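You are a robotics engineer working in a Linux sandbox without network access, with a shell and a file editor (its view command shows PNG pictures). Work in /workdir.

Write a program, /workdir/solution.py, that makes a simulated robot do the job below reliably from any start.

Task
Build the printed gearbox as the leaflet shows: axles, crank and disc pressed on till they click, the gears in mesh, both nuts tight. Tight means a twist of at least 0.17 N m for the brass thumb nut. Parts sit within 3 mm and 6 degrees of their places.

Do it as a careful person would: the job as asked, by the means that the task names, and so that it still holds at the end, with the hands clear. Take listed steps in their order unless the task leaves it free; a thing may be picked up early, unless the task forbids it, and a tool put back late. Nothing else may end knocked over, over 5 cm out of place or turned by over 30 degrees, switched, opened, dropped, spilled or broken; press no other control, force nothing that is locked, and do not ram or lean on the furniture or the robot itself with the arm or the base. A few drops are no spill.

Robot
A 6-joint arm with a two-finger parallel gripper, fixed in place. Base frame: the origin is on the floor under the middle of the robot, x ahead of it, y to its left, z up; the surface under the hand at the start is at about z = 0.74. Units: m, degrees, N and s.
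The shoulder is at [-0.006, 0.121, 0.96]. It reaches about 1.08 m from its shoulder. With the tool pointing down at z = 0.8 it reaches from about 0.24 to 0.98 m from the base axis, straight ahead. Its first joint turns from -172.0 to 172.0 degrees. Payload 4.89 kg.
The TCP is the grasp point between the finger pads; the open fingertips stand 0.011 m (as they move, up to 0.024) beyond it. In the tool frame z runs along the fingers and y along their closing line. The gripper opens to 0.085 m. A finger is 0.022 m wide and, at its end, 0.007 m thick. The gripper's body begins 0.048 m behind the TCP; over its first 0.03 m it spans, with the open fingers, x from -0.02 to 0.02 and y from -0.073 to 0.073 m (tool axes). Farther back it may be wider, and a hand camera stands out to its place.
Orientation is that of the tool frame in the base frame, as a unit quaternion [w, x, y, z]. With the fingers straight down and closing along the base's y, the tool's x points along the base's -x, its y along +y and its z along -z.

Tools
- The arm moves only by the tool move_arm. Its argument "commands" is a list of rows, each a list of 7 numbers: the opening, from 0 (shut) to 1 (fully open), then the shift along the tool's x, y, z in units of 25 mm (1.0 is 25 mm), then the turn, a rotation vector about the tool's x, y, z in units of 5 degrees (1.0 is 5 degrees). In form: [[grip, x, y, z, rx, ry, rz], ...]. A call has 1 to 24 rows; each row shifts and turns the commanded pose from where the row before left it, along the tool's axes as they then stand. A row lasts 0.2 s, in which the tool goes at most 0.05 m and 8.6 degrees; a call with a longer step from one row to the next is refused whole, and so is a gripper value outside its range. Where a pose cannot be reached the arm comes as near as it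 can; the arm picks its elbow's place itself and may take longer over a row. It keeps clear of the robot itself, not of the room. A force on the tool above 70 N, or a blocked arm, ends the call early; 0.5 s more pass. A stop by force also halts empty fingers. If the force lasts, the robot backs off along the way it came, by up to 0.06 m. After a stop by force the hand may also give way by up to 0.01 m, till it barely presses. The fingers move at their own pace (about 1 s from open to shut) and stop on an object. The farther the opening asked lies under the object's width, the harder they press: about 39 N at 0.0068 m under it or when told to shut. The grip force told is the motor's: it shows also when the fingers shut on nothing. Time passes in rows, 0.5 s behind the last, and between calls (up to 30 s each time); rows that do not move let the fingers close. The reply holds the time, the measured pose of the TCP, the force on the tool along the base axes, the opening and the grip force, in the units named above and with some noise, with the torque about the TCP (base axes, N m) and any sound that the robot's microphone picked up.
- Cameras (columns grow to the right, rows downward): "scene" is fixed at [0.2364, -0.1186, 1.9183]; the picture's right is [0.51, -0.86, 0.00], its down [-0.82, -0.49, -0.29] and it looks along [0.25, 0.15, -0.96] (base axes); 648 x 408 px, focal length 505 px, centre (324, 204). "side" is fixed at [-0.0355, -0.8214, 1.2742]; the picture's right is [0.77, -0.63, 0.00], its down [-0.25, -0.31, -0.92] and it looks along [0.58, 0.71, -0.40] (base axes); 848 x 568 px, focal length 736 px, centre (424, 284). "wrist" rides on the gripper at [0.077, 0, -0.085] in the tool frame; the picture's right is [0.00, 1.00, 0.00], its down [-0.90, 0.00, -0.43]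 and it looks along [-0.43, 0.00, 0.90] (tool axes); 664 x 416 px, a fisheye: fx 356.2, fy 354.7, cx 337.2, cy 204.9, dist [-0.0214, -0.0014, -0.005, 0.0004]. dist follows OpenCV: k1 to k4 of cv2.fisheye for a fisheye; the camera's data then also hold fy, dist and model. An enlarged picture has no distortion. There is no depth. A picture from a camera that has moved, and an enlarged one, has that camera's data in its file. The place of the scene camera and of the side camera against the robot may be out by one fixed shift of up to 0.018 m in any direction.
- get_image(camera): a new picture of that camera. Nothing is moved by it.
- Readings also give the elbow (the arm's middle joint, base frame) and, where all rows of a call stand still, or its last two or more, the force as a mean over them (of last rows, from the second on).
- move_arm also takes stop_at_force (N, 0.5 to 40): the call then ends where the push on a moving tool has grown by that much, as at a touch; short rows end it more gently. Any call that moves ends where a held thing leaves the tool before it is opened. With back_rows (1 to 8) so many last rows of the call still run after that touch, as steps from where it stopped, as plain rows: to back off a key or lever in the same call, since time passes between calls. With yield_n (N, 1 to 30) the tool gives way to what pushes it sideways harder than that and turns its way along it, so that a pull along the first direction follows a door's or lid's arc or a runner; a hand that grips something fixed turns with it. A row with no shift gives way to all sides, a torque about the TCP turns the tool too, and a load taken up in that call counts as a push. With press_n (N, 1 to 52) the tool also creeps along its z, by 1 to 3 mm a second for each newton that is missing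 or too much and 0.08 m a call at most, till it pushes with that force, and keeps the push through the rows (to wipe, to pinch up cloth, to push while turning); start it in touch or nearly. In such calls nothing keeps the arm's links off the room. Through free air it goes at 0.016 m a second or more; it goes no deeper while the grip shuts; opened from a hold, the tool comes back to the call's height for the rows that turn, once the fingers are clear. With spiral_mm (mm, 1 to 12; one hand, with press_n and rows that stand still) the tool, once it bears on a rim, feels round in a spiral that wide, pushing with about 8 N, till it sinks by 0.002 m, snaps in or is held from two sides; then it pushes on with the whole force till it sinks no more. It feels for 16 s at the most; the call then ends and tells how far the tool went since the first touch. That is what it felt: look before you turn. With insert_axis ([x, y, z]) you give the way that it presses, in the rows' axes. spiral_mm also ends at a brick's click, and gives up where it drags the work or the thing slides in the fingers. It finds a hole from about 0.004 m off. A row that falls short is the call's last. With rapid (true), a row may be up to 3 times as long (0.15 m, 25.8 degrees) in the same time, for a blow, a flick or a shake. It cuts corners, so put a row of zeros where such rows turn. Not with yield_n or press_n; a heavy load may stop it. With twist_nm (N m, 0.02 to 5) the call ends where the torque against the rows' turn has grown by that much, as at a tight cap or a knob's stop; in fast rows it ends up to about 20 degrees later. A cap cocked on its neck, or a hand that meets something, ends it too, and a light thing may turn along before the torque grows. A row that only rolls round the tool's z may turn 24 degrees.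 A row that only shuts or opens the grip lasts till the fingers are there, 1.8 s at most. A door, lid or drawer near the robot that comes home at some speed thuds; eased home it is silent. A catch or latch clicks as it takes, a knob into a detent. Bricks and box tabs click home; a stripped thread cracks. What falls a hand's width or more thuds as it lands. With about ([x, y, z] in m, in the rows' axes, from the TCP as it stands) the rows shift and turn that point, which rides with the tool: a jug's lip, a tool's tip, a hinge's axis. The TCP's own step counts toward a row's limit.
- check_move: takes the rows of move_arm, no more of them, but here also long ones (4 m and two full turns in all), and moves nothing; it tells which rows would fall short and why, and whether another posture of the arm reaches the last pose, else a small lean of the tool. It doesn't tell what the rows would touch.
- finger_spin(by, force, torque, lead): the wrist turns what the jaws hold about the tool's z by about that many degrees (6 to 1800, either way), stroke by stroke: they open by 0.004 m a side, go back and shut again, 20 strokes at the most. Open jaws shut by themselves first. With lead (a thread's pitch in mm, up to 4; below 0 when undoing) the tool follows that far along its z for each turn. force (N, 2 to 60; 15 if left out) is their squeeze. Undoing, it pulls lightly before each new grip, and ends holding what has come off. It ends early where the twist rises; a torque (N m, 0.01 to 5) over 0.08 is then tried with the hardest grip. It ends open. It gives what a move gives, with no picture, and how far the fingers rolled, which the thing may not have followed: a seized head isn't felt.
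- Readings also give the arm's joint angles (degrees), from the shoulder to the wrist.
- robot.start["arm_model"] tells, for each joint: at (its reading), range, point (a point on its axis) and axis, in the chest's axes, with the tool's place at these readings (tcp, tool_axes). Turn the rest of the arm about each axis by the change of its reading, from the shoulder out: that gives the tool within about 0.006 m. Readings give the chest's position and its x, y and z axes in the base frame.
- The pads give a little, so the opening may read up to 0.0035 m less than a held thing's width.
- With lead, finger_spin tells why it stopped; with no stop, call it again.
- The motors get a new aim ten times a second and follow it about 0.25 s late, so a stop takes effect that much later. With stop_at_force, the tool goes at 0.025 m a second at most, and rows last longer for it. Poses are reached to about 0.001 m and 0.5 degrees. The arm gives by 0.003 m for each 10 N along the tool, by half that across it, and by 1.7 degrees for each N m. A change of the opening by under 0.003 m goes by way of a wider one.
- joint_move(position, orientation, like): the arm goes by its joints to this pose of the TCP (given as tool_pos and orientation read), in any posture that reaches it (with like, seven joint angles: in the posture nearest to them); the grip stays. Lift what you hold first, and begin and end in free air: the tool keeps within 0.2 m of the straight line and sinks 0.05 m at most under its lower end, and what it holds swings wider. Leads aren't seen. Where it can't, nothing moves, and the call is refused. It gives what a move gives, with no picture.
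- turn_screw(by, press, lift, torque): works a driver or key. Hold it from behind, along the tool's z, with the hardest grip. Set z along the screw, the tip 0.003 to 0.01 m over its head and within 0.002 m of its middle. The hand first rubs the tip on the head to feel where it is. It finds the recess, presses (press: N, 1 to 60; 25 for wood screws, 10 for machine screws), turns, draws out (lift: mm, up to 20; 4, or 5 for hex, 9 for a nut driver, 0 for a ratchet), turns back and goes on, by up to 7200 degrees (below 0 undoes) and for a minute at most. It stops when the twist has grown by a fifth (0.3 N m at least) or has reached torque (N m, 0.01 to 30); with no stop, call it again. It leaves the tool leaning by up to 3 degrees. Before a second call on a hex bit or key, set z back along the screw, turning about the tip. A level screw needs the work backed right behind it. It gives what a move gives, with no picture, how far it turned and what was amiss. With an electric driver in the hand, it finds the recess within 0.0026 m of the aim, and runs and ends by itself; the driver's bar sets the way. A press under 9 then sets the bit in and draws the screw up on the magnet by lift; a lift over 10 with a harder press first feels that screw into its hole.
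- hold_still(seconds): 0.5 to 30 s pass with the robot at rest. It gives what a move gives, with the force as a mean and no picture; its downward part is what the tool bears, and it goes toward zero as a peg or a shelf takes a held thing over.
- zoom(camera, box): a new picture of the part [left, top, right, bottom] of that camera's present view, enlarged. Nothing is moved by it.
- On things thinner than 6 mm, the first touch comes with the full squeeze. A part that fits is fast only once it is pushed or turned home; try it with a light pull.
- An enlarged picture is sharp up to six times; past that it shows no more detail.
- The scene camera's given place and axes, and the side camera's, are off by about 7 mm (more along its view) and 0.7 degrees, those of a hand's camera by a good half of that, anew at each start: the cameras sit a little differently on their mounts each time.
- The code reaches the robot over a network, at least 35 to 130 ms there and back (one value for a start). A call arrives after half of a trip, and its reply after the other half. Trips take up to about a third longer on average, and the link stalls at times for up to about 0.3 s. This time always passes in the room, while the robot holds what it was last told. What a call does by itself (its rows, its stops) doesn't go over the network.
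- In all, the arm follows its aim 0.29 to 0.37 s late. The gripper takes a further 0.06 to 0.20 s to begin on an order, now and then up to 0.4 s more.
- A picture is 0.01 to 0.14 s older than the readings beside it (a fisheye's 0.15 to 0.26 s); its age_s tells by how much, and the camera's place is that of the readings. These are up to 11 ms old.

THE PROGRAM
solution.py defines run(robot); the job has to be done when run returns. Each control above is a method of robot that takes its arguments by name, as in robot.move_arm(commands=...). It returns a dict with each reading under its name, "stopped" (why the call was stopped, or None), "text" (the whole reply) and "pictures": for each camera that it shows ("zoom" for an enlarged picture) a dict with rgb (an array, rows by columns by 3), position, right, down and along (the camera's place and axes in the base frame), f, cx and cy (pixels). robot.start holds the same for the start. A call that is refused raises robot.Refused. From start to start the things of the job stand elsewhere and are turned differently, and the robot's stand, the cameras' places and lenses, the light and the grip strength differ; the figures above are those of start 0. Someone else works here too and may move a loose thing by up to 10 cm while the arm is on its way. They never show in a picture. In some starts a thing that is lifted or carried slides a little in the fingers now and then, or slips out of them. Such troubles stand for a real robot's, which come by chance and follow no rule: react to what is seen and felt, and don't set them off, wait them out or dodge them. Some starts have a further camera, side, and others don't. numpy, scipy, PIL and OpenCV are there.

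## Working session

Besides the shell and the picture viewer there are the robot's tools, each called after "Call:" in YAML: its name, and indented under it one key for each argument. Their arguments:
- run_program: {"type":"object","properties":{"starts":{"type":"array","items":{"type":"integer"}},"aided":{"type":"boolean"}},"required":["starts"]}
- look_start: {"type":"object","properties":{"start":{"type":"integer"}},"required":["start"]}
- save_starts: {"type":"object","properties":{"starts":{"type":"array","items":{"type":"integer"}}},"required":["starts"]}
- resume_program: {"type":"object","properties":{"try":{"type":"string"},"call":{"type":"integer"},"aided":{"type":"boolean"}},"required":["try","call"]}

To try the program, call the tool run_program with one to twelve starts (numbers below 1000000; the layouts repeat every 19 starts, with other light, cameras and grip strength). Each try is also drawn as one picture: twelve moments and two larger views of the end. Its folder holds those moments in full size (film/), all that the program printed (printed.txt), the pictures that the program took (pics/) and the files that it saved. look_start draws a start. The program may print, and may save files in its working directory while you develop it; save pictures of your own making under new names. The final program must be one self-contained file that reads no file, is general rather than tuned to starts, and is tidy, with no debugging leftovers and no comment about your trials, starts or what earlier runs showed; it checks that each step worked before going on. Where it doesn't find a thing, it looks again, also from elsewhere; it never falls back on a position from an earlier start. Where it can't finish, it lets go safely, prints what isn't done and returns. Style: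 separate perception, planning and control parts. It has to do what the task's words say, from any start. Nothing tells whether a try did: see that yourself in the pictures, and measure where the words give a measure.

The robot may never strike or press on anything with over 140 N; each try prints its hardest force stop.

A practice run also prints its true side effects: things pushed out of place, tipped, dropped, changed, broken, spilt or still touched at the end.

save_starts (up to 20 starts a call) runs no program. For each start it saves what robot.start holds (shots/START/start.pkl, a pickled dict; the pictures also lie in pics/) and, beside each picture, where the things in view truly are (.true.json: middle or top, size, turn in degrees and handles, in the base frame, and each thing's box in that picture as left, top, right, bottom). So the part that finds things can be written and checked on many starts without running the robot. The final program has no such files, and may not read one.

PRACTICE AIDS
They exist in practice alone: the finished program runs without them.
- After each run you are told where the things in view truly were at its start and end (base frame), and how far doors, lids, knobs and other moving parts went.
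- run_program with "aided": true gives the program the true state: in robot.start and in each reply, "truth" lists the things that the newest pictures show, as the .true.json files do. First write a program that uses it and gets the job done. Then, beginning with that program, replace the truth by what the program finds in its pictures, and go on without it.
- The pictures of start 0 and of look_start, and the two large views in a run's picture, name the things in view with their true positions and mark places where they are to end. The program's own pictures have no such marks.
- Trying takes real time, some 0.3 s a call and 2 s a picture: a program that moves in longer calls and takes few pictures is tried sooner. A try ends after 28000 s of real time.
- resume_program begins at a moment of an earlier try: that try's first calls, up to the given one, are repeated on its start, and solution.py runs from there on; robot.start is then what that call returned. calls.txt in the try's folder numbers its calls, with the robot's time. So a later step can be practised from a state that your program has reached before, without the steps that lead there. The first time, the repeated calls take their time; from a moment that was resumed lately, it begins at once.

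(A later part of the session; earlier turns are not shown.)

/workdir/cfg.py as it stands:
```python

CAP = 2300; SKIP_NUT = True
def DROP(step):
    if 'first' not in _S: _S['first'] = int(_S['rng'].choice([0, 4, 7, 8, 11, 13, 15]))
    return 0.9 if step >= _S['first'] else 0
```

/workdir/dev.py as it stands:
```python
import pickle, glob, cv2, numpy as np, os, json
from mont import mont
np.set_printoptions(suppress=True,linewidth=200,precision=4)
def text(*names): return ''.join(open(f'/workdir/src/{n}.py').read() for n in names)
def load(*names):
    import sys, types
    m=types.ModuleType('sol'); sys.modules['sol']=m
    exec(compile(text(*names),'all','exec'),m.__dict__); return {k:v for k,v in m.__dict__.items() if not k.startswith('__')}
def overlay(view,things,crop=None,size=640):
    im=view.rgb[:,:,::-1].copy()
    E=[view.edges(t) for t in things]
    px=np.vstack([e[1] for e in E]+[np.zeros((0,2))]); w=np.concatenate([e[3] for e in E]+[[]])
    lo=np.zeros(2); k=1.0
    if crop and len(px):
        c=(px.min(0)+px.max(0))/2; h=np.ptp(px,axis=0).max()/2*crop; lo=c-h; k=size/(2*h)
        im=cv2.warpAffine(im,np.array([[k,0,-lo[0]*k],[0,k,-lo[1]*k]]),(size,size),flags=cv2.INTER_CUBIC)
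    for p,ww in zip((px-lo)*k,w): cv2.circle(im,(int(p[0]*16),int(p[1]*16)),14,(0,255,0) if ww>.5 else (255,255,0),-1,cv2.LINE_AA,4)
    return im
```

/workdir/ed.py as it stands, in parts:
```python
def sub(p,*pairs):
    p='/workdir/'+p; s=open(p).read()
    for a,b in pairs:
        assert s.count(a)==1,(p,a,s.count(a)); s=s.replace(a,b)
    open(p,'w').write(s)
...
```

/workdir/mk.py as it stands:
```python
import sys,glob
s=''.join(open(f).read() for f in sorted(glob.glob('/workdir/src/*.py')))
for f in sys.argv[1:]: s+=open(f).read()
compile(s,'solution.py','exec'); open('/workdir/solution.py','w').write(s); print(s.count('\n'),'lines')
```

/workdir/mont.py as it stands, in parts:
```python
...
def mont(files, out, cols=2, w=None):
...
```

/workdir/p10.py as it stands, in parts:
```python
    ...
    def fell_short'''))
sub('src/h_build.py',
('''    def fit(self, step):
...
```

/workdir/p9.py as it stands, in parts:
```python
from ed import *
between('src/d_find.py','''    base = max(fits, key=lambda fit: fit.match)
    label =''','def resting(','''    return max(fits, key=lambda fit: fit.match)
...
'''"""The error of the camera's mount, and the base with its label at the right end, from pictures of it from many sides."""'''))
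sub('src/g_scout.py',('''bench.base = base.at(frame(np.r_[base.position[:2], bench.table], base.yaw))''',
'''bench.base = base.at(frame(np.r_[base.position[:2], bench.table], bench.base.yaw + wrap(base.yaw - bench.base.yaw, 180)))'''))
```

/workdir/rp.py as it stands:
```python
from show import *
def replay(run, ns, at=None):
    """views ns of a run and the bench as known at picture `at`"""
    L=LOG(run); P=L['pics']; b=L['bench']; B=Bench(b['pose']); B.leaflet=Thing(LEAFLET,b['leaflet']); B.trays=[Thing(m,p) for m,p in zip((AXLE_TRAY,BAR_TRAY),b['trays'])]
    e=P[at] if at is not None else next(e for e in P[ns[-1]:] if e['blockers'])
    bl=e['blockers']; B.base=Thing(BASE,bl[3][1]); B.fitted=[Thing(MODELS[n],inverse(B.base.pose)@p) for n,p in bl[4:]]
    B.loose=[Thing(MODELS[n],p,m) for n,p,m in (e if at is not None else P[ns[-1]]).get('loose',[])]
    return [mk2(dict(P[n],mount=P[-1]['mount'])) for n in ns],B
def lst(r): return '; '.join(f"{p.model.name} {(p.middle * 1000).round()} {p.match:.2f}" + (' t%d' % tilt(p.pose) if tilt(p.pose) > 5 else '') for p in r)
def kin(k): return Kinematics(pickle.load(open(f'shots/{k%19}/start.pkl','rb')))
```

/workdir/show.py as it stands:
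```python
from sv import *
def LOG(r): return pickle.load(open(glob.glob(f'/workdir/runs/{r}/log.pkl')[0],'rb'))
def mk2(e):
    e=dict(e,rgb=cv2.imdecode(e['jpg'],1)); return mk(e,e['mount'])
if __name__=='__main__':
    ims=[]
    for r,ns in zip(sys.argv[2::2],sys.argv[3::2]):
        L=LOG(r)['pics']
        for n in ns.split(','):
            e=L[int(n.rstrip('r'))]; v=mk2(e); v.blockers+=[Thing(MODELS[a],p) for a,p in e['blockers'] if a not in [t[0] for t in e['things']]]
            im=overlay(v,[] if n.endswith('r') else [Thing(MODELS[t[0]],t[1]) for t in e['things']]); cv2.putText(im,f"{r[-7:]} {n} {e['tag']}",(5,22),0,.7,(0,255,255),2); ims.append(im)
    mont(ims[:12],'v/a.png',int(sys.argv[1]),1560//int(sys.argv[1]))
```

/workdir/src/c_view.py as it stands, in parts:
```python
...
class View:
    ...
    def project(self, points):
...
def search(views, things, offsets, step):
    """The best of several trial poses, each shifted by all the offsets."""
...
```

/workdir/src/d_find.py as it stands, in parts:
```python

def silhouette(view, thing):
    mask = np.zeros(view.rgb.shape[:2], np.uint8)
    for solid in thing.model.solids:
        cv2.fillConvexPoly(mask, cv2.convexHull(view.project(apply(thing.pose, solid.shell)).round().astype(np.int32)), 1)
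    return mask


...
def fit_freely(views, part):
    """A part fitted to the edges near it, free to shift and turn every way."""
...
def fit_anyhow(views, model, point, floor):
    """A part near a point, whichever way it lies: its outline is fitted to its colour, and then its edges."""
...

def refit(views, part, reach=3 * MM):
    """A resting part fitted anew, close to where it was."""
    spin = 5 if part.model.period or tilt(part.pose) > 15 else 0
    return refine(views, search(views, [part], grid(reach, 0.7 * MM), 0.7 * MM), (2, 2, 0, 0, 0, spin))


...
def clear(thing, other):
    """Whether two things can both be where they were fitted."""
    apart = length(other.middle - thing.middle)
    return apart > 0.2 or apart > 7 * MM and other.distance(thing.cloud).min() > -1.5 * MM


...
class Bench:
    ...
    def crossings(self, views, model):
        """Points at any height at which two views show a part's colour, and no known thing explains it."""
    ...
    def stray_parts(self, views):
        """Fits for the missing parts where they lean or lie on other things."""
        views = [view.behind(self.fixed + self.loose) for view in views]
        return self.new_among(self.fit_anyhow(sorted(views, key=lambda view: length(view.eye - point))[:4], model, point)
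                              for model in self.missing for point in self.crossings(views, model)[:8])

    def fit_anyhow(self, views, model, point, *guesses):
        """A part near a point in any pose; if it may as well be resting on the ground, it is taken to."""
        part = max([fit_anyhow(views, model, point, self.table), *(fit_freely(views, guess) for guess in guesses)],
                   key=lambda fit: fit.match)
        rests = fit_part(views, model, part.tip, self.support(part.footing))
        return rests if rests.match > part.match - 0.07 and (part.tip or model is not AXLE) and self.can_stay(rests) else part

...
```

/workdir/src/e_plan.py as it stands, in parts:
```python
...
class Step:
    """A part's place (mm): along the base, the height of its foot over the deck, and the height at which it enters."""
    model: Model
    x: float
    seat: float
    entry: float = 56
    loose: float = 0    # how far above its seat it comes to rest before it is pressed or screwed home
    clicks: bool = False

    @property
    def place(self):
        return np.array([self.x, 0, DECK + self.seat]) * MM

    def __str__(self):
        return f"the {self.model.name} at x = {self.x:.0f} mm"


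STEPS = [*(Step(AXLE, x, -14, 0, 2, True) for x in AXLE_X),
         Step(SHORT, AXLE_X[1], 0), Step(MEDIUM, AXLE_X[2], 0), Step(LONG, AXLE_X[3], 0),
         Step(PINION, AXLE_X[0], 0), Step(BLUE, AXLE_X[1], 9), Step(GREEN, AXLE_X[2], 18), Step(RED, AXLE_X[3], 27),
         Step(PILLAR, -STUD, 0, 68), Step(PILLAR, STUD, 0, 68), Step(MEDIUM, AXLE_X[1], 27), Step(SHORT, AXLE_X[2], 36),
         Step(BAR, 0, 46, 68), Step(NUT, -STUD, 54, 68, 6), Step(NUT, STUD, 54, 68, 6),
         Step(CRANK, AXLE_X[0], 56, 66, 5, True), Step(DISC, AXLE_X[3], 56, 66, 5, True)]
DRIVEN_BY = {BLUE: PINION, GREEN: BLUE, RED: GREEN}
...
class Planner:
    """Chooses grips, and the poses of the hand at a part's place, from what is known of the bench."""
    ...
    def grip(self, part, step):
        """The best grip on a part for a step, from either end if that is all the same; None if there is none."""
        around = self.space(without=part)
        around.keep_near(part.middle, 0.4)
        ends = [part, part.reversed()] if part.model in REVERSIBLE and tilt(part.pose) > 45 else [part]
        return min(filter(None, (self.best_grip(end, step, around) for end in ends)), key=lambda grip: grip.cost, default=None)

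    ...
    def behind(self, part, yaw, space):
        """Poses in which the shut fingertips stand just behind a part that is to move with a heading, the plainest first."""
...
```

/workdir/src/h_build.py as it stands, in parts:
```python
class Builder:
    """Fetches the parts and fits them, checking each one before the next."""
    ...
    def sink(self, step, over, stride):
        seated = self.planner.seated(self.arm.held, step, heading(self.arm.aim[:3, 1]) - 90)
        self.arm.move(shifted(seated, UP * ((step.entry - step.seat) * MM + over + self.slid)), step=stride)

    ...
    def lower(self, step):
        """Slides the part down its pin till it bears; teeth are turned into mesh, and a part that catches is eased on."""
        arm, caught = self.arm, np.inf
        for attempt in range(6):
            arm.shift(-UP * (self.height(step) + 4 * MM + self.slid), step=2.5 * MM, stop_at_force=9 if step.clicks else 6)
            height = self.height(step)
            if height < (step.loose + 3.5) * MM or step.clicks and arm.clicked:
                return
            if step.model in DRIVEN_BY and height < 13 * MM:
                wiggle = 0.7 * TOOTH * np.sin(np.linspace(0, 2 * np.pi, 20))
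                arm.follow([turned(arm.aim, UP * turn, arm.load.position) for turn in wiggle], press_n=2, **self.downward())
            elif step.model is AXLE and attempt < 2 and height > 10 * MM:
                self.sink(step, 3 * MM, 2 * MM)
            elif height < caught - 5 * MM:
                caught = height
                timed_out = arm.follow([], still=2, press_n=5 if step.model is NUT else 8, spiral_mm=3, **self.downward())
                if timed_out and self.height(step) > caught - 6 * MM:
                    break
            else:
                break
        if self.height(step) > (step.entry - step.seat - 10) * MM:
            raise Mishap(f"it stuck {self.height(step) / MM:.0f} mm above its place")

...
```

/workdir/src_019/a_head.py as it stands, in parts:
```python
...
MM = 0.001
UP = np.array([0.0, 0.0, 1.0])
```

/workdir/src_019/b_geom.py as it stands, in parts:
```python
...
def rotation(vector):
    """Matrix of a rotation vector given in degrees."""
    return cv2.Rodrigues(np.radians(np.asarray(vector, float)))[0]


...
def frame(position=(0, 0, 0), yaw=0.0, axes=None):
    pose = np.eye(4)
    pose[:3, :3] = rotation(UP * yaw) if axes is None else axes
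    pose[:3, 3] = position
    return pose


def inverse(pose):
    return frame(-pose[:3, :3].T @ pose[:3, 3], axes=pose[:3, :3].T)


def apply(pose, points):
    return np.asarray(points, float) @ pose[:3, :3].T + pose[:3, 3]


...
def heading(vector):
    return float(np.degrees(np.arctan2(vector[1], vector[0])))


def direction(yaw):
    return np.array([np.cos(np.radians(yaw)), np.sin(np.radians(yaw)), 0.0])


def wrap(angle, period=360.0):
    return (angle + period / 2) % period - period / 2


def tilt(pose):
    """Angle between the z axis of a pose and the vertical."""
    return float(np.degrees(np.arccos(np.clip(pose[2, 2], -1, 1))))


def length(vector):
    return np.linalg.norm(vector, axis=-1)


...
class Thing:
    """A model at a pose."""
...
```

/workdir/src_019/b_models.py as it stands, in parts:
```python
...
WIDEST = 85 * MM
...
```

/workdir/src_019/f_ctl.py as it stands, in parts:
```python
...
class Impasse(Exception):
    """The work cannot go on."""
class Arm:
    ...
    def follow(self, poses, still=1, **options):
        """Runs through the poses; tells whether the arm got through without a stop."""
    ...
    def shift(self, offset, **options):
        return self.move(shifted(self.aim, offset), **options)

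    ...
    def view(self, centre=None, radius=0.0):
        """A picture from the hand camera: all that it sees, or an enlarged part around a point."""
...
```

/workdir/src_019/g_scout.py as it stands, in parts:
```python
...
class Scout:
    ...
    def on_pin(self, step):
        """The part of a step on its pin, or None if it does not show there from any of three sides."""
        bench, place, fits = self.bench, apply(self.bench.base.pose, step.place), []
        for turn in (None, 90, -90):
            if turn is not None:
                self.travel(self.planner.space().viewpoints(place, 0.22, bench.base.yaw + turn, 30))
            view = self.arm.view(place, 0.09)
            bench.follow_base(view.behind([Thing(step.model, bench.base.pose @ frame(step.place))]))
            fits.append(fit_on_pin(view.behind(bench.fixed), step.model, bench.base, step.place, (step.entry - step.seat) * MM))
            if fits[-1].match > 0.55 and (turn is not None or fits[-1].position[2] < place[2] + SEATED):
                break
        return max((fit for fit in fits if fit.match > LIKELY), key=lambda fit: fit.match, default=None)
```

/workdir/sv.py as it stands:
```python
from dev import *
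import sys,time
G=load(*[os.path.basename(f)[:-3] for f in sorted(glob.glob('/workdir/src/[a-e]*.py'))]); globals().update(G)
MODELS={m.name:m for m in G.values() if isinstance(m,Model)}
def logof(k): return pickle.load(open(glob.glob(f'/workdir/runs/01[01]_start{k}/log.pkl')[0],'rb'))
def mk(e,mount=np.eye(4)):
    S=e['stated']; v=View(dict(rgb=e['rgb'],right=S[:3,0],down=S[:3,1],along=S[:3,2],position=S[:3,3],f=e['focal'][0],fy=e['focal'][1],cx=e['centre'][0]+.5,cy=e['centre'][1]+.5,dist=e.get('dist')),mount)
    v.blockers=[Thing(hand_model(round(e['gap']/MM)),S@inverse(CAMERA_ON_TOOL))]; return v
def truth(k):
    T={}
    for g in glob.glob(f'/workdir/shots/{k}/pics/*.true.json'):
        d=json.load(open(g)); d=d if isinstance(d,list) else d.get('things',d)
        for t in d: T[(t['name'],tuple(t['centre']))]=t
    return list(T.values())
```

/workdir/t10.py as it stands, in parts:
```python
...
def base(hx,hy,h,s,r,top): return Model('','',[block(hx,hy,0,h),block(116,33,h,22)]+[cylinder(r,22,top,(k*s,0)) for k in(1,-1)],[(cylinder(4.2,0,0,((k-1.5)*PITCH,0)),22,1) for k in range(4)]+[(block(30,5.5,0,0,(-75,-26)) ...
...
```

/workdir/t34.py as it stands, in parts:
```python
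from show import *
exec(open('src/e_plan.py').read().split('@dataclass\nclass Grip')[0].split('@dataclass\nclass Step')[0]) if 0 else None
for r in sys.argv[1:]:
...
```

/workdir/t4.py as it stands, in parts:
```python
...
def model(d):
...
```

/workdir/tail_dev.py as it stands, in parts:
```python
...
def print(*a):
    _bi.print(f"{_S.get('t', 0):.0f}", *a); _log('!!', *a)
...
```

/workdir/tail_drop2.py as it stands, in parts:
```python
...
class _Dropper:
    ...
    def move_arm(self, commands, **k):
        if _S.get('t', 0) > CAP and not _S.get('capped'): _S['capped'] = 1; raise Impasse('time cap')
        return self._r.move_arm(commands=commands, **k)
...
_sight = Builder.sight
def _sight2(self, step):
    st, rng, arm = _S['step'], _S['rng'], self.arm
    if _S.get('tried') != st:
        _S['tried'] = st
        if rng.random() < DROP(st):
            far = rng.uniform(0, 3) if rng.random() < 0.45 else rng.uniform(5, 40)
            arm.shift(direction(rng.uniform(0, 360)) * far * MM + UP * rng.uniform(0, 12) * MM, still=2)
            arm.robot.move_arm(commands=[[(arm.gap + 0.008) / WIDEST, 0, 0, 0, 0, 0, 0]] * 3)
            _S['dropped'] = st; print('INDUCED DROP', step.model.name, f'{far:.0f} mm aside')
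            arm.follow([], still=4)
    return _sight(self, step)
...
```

```bash
cd /workdir && python show.py 4 020_start2 249r,252r,255r,257r 019_start64 258r,261r,264r,266r; grep -n "INDUCED DROP crank" -A40 runs/020_start2/trace.txt | cut -c1-220 | head -90
```

```text
1158: 1465.8 !! INDUCED DROP crank 2 mm aside
1159- 1469.7    send<_sight2 [487.3  62.2 885.7] held@[-56.2   0.2  91.7] F [-0.5, -0.3, 0.2] Mz -0.01 gap 0.0 19.0  
1160- 1469.7 !! the crank at x = -58 mm: it slipped out of the fingers
1161- 1471.2    send<set_fingers [487.3  62.2 885.7]  F [0.4, -0.1, 0.2] Mz -0.01 gap 0.0099 0.1  
1162- 1472.3    send<rise [487.3  62.2 885.7]  F [0.6, 0.1, -0.1] Mz 0.0 gap 0.0099 0.0  
1163- 1474.5    send<set_fingers [487.3  62.2 885.7]  F [0.0, 0.4, -0.1] Mz 0.01 gap 0.0849 0.0  
1164- 1474.5    pic 249 on_pin<carry_out
1165- 1474.5  base True base [543.2  61.5 738.2] yaw -0.8 tilt 0.0 m 0.92
1166- 1474.5  on pin crank [-0.  -0.1  8.8] yaw -161.7 m 0.23
1167- 1478.9    send<travel [484.3  30.6 922.1]  F [-0.1, 0.1, -0.8] Mz -0.01 gap 0.0849 0.1  
1168- 1478.9    pic 250 on_pin<carry_out
1169- 1478.9  base True base [542.8  62.  738.2] yaw -1.0 tilt 0.0 m 0.77
1170- 1478.9  on pin crank [0.  0.  0.1] yaw -74.3 m 0.16
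1171- 1485.2    send<travel [485.6  94.8 922. ]  F [-0.6, -0.5, -0.2] Mz 0.0 gap 0.0849 0.1  
1172- 1486.4    send<travel [485.4  94.7 922.6]  F [0.7, -0.3, -0.4] Mz -0.05 gap 0.0849 0.0  
1173- 1486.4    pic 251 on_pin<carry_out
1174- 1486.4  base True base [543.3  60.1 738.2] yaw -1.5 tilt 0.0 m 0.68
1175- 1486.4  on pin crank [-0.  -0.   9.6] yaw 18.7 m 0.19
1176- 1491.1    send<travel [478.5  60.9 995.6]  F [0.2, -0.1, 0.0] Mz 0.0 gap 0.0849 0.0  
1177- 1491.1    pic 252 scan<scan_around
1178- 1494.4    send<travel [485.4  53.5 995.1]  F [-0.7, 0.5, 0.2] Mz -0.01 gap 0.0849 0.1  
1179- 1494.4    pic 253 scan<scan_around
1180- 1499.5    send<travel [482.9  69.  994.3]  F [-0.6, -0.8, -0.3] Mz 0.0 gap 0.0849 0.3  
1181- 1499.5    pic 254 scan<scan_around
1182- 1499.5 resting 0s 
1183- 1499.5 stray 4s 
1184- 1506.8    send<travel [527.7 116.  882.1]  F [0.2, 0.2, 0.2] Mz -0.01 gap 0.0849 0.0  
1185- 1506.8    pic 255 scan<scan_around
1186- 1510.7    send<travel [434.4 102.1 881. ]  F [0.3, 0.0, -0.4] Mz -0.02 gap 0.0849 0.1  
1187- 1510.7    pic 256 scan<scan_around
1188- 1514.6    send<travel [447.8   8.9 881. ]  F [-0.2, -0.1, -0.4] Mz 0.02 gap 0.0849 0.2  
1189- 1514.6    pic 257 scan<scan_around
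1190- 1518.5    send<travel [539.8  22.3 880.8]  F [-0.9, -1.0, 0.6] Mz 0.0 gap 0.0849 0.0  
1191- 1518.5    pic 258 scan<scan_around
1192- 1518.5 resting 1s 
1193- 1518.5 stray 10s 
1194- 1533.9    send<travel [ 398.8  426.8 1013.1]  F [-0.3, -0.5, 0.2] Mz 0.0 gap 0.0849 0.1  
1195- 1535.5    send<travel [ 398.8  426.8 1013.1]  F [0.7, -0.1, 0.3] Mz -0.02 gap 0.0849 0.0  
1196- 1535.5    pic 259 scan<survey
1197- 1538.2    send<travel [ 643.2  427.5 1013.2]  F [0.3, 0.1, -0.4] Mz -0.04 gap 0.0849 0.1  
1198- 1539.7    send<travel [ 643.1  427.5 1013.1]  F [-0.2, -0.3, 0.2] Mz 0.0 gap 0.0849 0.2  
```

View /workdir/v/a.png

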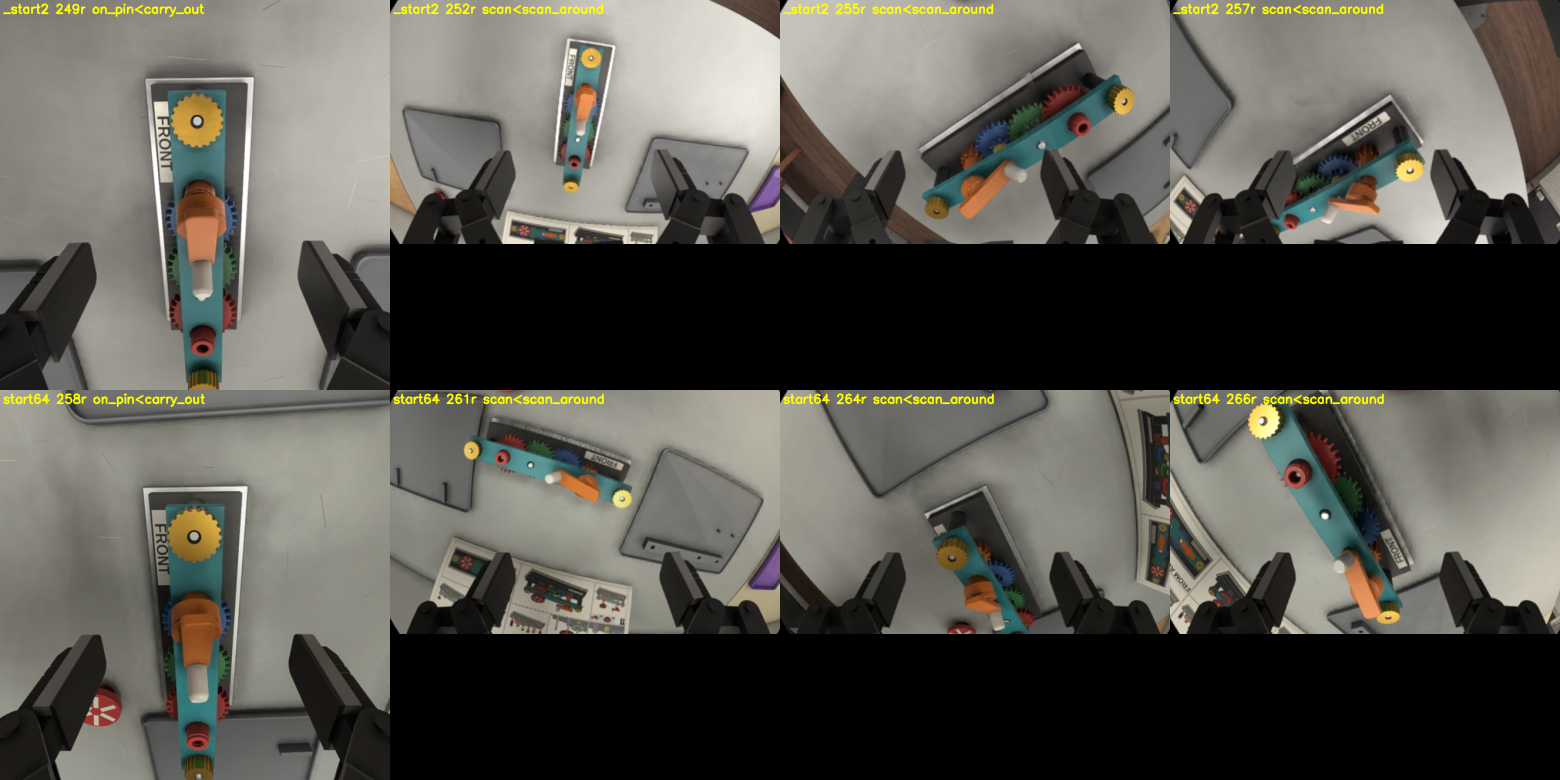

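```bash
cd /workdir && cat sv.py | head -30; cat > t81.py <<'E'
from rp import *
import time, sv
G=sys.modules[fit_anyhow.__module__].__dict__ if fit_anyhow.__module__ in sys.modules else fit_anyhow.__globals__
G=fit_anyhow.__globals__
old=G['silhouette']
def sil(view, thing):
    mask = np.zeros(view.rgb.shape[:2], np.uint8)
    for solid in thing.model.solids[:3]:
        cv2.fillConvexPoly(mask, cv2.convexHull(view.project(apply(thing.pose, solid.shell)).round().astype(np.int32)), 1)
    return mask
ims=[]
for run,ns in (('020_start2',[252,253,254]),('020_start2',[255,256,257,258]),('020_start2',[249,250,251]),('019_start64',[258,259,260]),('019_start64',[261,262,263]),('019_start64',[264,265,266,267])):
    views,B=replay(run,ns)
    print(run,ns,[m.name for m in B.missing])
    vs=[v.behind(B.fixed+B.loose) for v in views]
    step=STEPS[len(B.fitted)]; model=step.model
    for name,s in (('old',old),('new',sil)):
        G['silhouette']=s
        for p in B.crossings(vs,model)[:8]:
            f=B.fit_anyhow(sorted(vs,key=lambda v:length(v.eye-p))[:4],model,p)
            print('  ',name,(p*1000).round(),lst([f]))
    # cocked trials
    t=time.time(); top=B.base.pose@frame(step.place+UP*(step.entry-step.seat)*MM)
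    trials=[Thing(model, top@frame(yaw=y)@frame(axes=rotation((0,tip,0)))) for y in range(0,360,8) for tip in (12,20,28,36)]
    offs=np.array([(x,y,z) for x in (-3,-1.5,0,1.5,3) for y in (-3,-1.5,0,1.5,3) for z in (-6,-4.5,-3,-1.5,0,1.5,3)])*MM
    f=search(vs,trials,offs,1.5*MM); f=fit_freely(vs,f)
    print('   cocked',lst([f]),(apply(inverse(top),f.position)*1000).round(1),round(wrap(f.yaw-B.base.yaw)),round(time.time()-t,1))
    ims.append(overlay(vs[0],[f]))
mont(ims,'v/a.png',3,520)
E
python t81.py
```

```text
from dev import *
import sys,time
G=load(*[os.path.basename(f)[:-3] for f in sorted(glob.glob('/workdir/src/[a-e]*.py'))]); globals().update(G)
MODELS={m.name:m for m in G.values() if isinstance(m,Model)}
def logof(k): return pickle.load(open(glob.glob(f'/workdir/runs/01[01]_start{k}/log.pkl')[0],'rb'))
def mk(e,mount=np.eye(4)):
    S=e['stated']; v=View(dict(rgb=e['rgb'],right=S[:3,0],down=S[:3,1],along=S[:3,2],position=S[:3,3],f=e['focal'][0],fy=e['focal'][1],cx=e['centre'][0]+.5,cy=e['centre'][1]+.5,dist=e.get('dist')),mount)
    v.blockers=[Thing(hand_model(round(e['gap']/MM)),S@inverse(CAMERA_ON_TOOL))]; return v
def truth(k):
    T={}
    for g in glob.glob(f'/workdir/shots/{k}/pics/*.true.json'):
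        d=json.load(open(g)); d=d if isinstance(d,list) else d.get('things',d)
        for t in d: T[(t['name'],tuple(t['centre']))]=t
    return list(T.values())
020_start2 [252, 253, 254] ['crank']
   old [497.  63. 830.] crank [494.  67. 819.] 0.42 t164
   new [497.  63. 830.] crank [494.  67. 819.] 0.43 t164
   cocked crank [499.  63. 839.] 0.74 t29 [ 3.7  1.6 -4.2] 0 1.4
020_start2 [255, 256, 257, 258] ['crank']
   old [496.  65. 828.] crank [510.  64. 829.] 0.28 t18
   old [385.  53. 826.] crank [389.  47. 825.] 0.15 t86
   new [496.  65. 828.] crank [493.  66. 823.] 0.30 t19
   new [385.  53. 826.] crank [394.  48. 832.] 0.14 t86
   cocked crank [499.  64. 841.] 0.77 t31 [ 3.5  2.1 -2.8] 0 2.1
020_start2 [249, 250, 251] ['crank']
   old [497.  63. 830.] crank [490.  63. 822.] 0.28 t176
   new [497.  63. 830.] crank [512.  63. 833.] 0.34 t31
   cocked crank [499.  63. 841.] 0.58 t29 [ 4.2  0.1 -2.9] 0 1.5
019_start64 [258, 259, 260] ['crank']
   old [566. 148. 830.] crank [567. 133. 832.] 0.25 t19
   new [566. 148. 830.] crank [566. 132. 832.] 0.37 t27
   cocked crank [567. 146. 839.] 0.68 t26 [ 0.  -0.4 -5.3] 0 1.6
019_start64 [261, 262, 263] ['crank']
   old [566. 146. 832.] crank [567. 146. 839.] 0.78 t26
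   new [566. 146. 832.] crank [567. 146. 839.] 0.77 t26
   cocked crank [567. 146. 839.] 0.77 t26 [ 0.5 -0.7 -5.7] 0 1.3
019_start64 [264, 265, 266, 267] ['crank']
   old [566. 148. 830.] crank [566. 154. 781.] 0.22
   old [541. 164. 803.] crank [568. 148. 821.] 0.25 t163
   old [591. 139. 807.] crank [570. 149. 827.] 0.27 t49
   new [566. 148. 830.] crank [557. 145. 820.] 0.31 t113
   new [541. 164. 803.] crank [557. 142. 823.] 0.29 t55
   new [591. 139. 807.] crank [574. 147. 830.] 0.28 t53
   cocked crank [567. 146. 840.] 0.78 t27 [-0.   0.2 -5.1] 0 2.1
```

View /workdir/v/a.png

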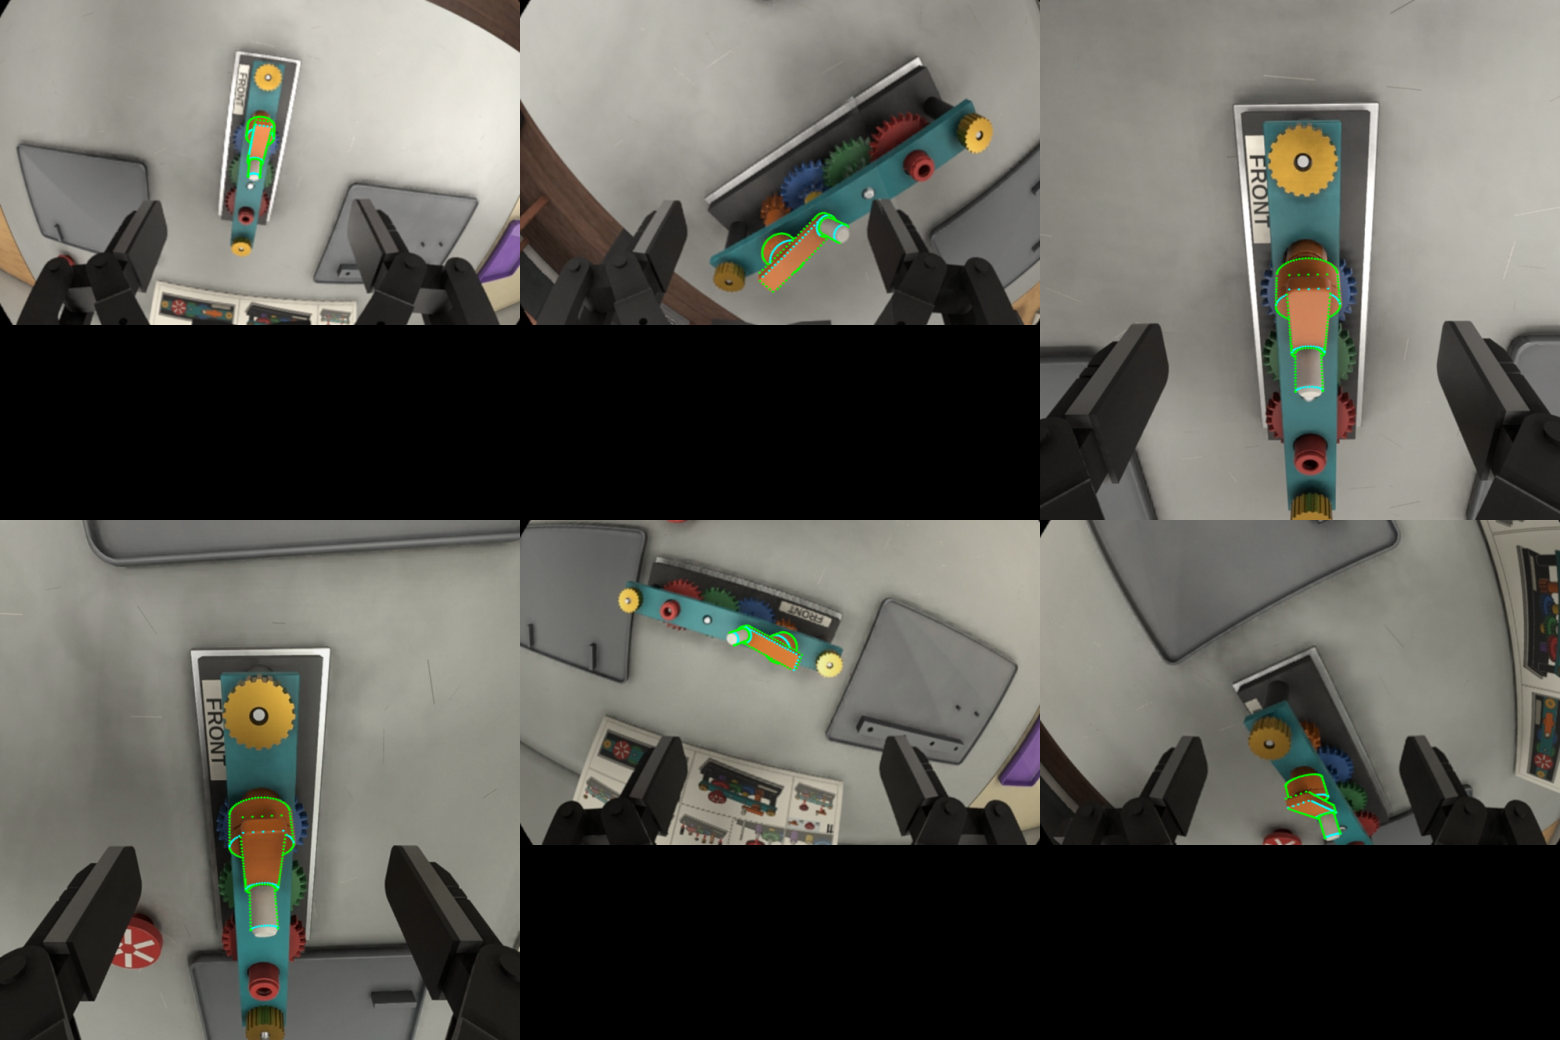

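```bash
cd /workdir && cp -r src src_020 && cat > e3.py <<'E'
from ed import *
sub('src/d_find.py',
('''def refit(views, part, reach=3 * MM):''','''def fit_cocked(views, model, top):
    """A part that has tipped over the top of a pin instead of sliding down it."""
    trials = [Thing(model, top @ frame(yaw=yaw) @ frame(axes=rotation((0, tip, 0))))
              for yaw, tip in product(range(0, 360, 8), (12, 20, 28, 36))]
    return search(views, trials, np.array(list(product(range(-2, 3), range(-2, 3), range(-4, 3)))) * 1.5 * MM, 1.5 * MM)


def refit(views, part, reach=3 * MM):'''),
('''        part = max([fit_anyhow(views, model, point, self.table), *(fit_freely(views, guess) for guess in guesses)],
''','''        tops = [self.base.pose @ frame(step.place + UP * step.travel) for step in STEPS if step.model is model]
        guesses += tuple(fit_cocked(views, model, top) for top in tops if length(top[:3, 3] - point) < model.height)
        part = max([fit_anyhow(views, model, point, self.table), *(fit_freely(views, guess) for guess in guesses)],
'''))
sub('src/e_plan.py',
('''    def __str__(self):''','''    @property
    def travel(self):
        """How far the part goes down from where it enters, in metres."""
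        return (self.entry - self.seat) * MM

    def __str__(self):'''))
sub('src/g_scout.py',('step.place, (step.entry - step.seat) * MM))','step.place, step.travel))'))
sub('src/h_build.py',('((step.entry - step.seat) * MM + over + self.slid)','(step.travel + over + self.slid)'),
 ('(step.entry - step.seat - 10) * MM','step.travel - 10 * MM'))
E
python e3.py && cat > t82.py <<'E'
from rp import *
import time
for run,k,ns in (('020_start2',2,[252,253,254]),('020_start2',2,[255,256,257,258]),('019_start64',64,[261,262,263]),('019_start64',64,[264,265,266,267])):
    views,B=replay(run,ns)
    t=time.time(); r=B.stray_parts(views); print(run,ns,lst(r),round(time.time()-t,1))
    P=Planner(kin(k),B); B.loose+=r; step=STEPS[len(B.fitted)]
    g=P.grip(r[0],step); print('  grip',g and f"pitch {180 - tilt(g.pose):.0f} yaw {heading(g.pose[:3, 1]) - 90-B.base.yaw:.0f} held {((inverse(g.pose) @ g.part.pose)[:3, 3] * 1000).round(1)} w {g.width:.3f} o {g.opening:.3f} direct {g.direct} cost {g.cost:.1f}")
E
python t82.py
```

```text
020_start2 [252, 253, 254] crank [499.  63. 839.] 0.74 t29 4.8
  grip pitch 32 yaw 3 held [-0.3  0.  25.6] w 0.026 o 0.040 direct False cost 6.8
020_start2 [255, 256, 257, 258] crank [499.  64. 841.] 0.77 t31 10.3
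  grip pitch 32 yaw 2 held [-0.1  0.  25.6] w 0.026 o 0.040 direct False cost 6.8
019_start64 [261, 262, 263] crank [567. 146. 839.] 0.78 t26 4.5
  grip pitch 24 yaw 11 held [ 0.3  0.  25.6] w 0.026 o 0.040 direct False cost 7.1
019_start64 [264, 265, 266, 267] crank [567. 146. 840.] 0.78 t27 18.6
  grip pitch 24 yaw 7 held [ 0.5  0.  25.6] w 0.026 o 0.040 direct False cost 6.9
```

```bash
cd /workdir && cat > tail_drop3.py <<'E'


# ---- short build with repeated drops (development only)
_first = [0, 1, 2, 3, 6, 7, 10, 11, 12, 15, 18, 19, 16]
STEPS[:] = [STEPS[i] for i in _first] + [s for i, s in enumerate(STEPS) if i not in _first]
DRIVEN_BY.clear()
def _sight3(self, step):
    st, rng, arm = _S['step'], _S['rng'], self.arm
    n = _S.setdefault('drops', Counter())
    if n[st] < {10: 3, 11: 2, 12: 2}.get(st, 0):
        n[st] += 1
        far = rng.uniform(0, 4) if rng.random() < 0.75 else rng.uniform(4, 12)
        arm.shift(direction(rng.uniform(0, 360)) * far * MM + UP * rng.uniform(-6, 10) * MM, still=2)
        arm.robot.move_arm(commands=[[(arm.gap + 0.008) / WIDEST, 0, 0, 0, 0, 0, 0]] * 3)
        _S['dropped'] = st; print('INDUCED DROP', step.model.name, f'{far:.0f} mm aside')
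        arm.follow([], still=4)
    return _sight(self, step)
Builder.sight = _sight3
_carry3 = Builder.carry_out
def _carry4(self, step):
    if STEPS.index(step) >= len(_first): STEPS[:] = []; raise Impasse('short build done')
    return _carry3(self, step)
Builder.carry_out = _carry4
E
python mk.py tail_dev.py cfg.py tail_drop2.py tail_drop3.py
```

```text
2359 lines
```

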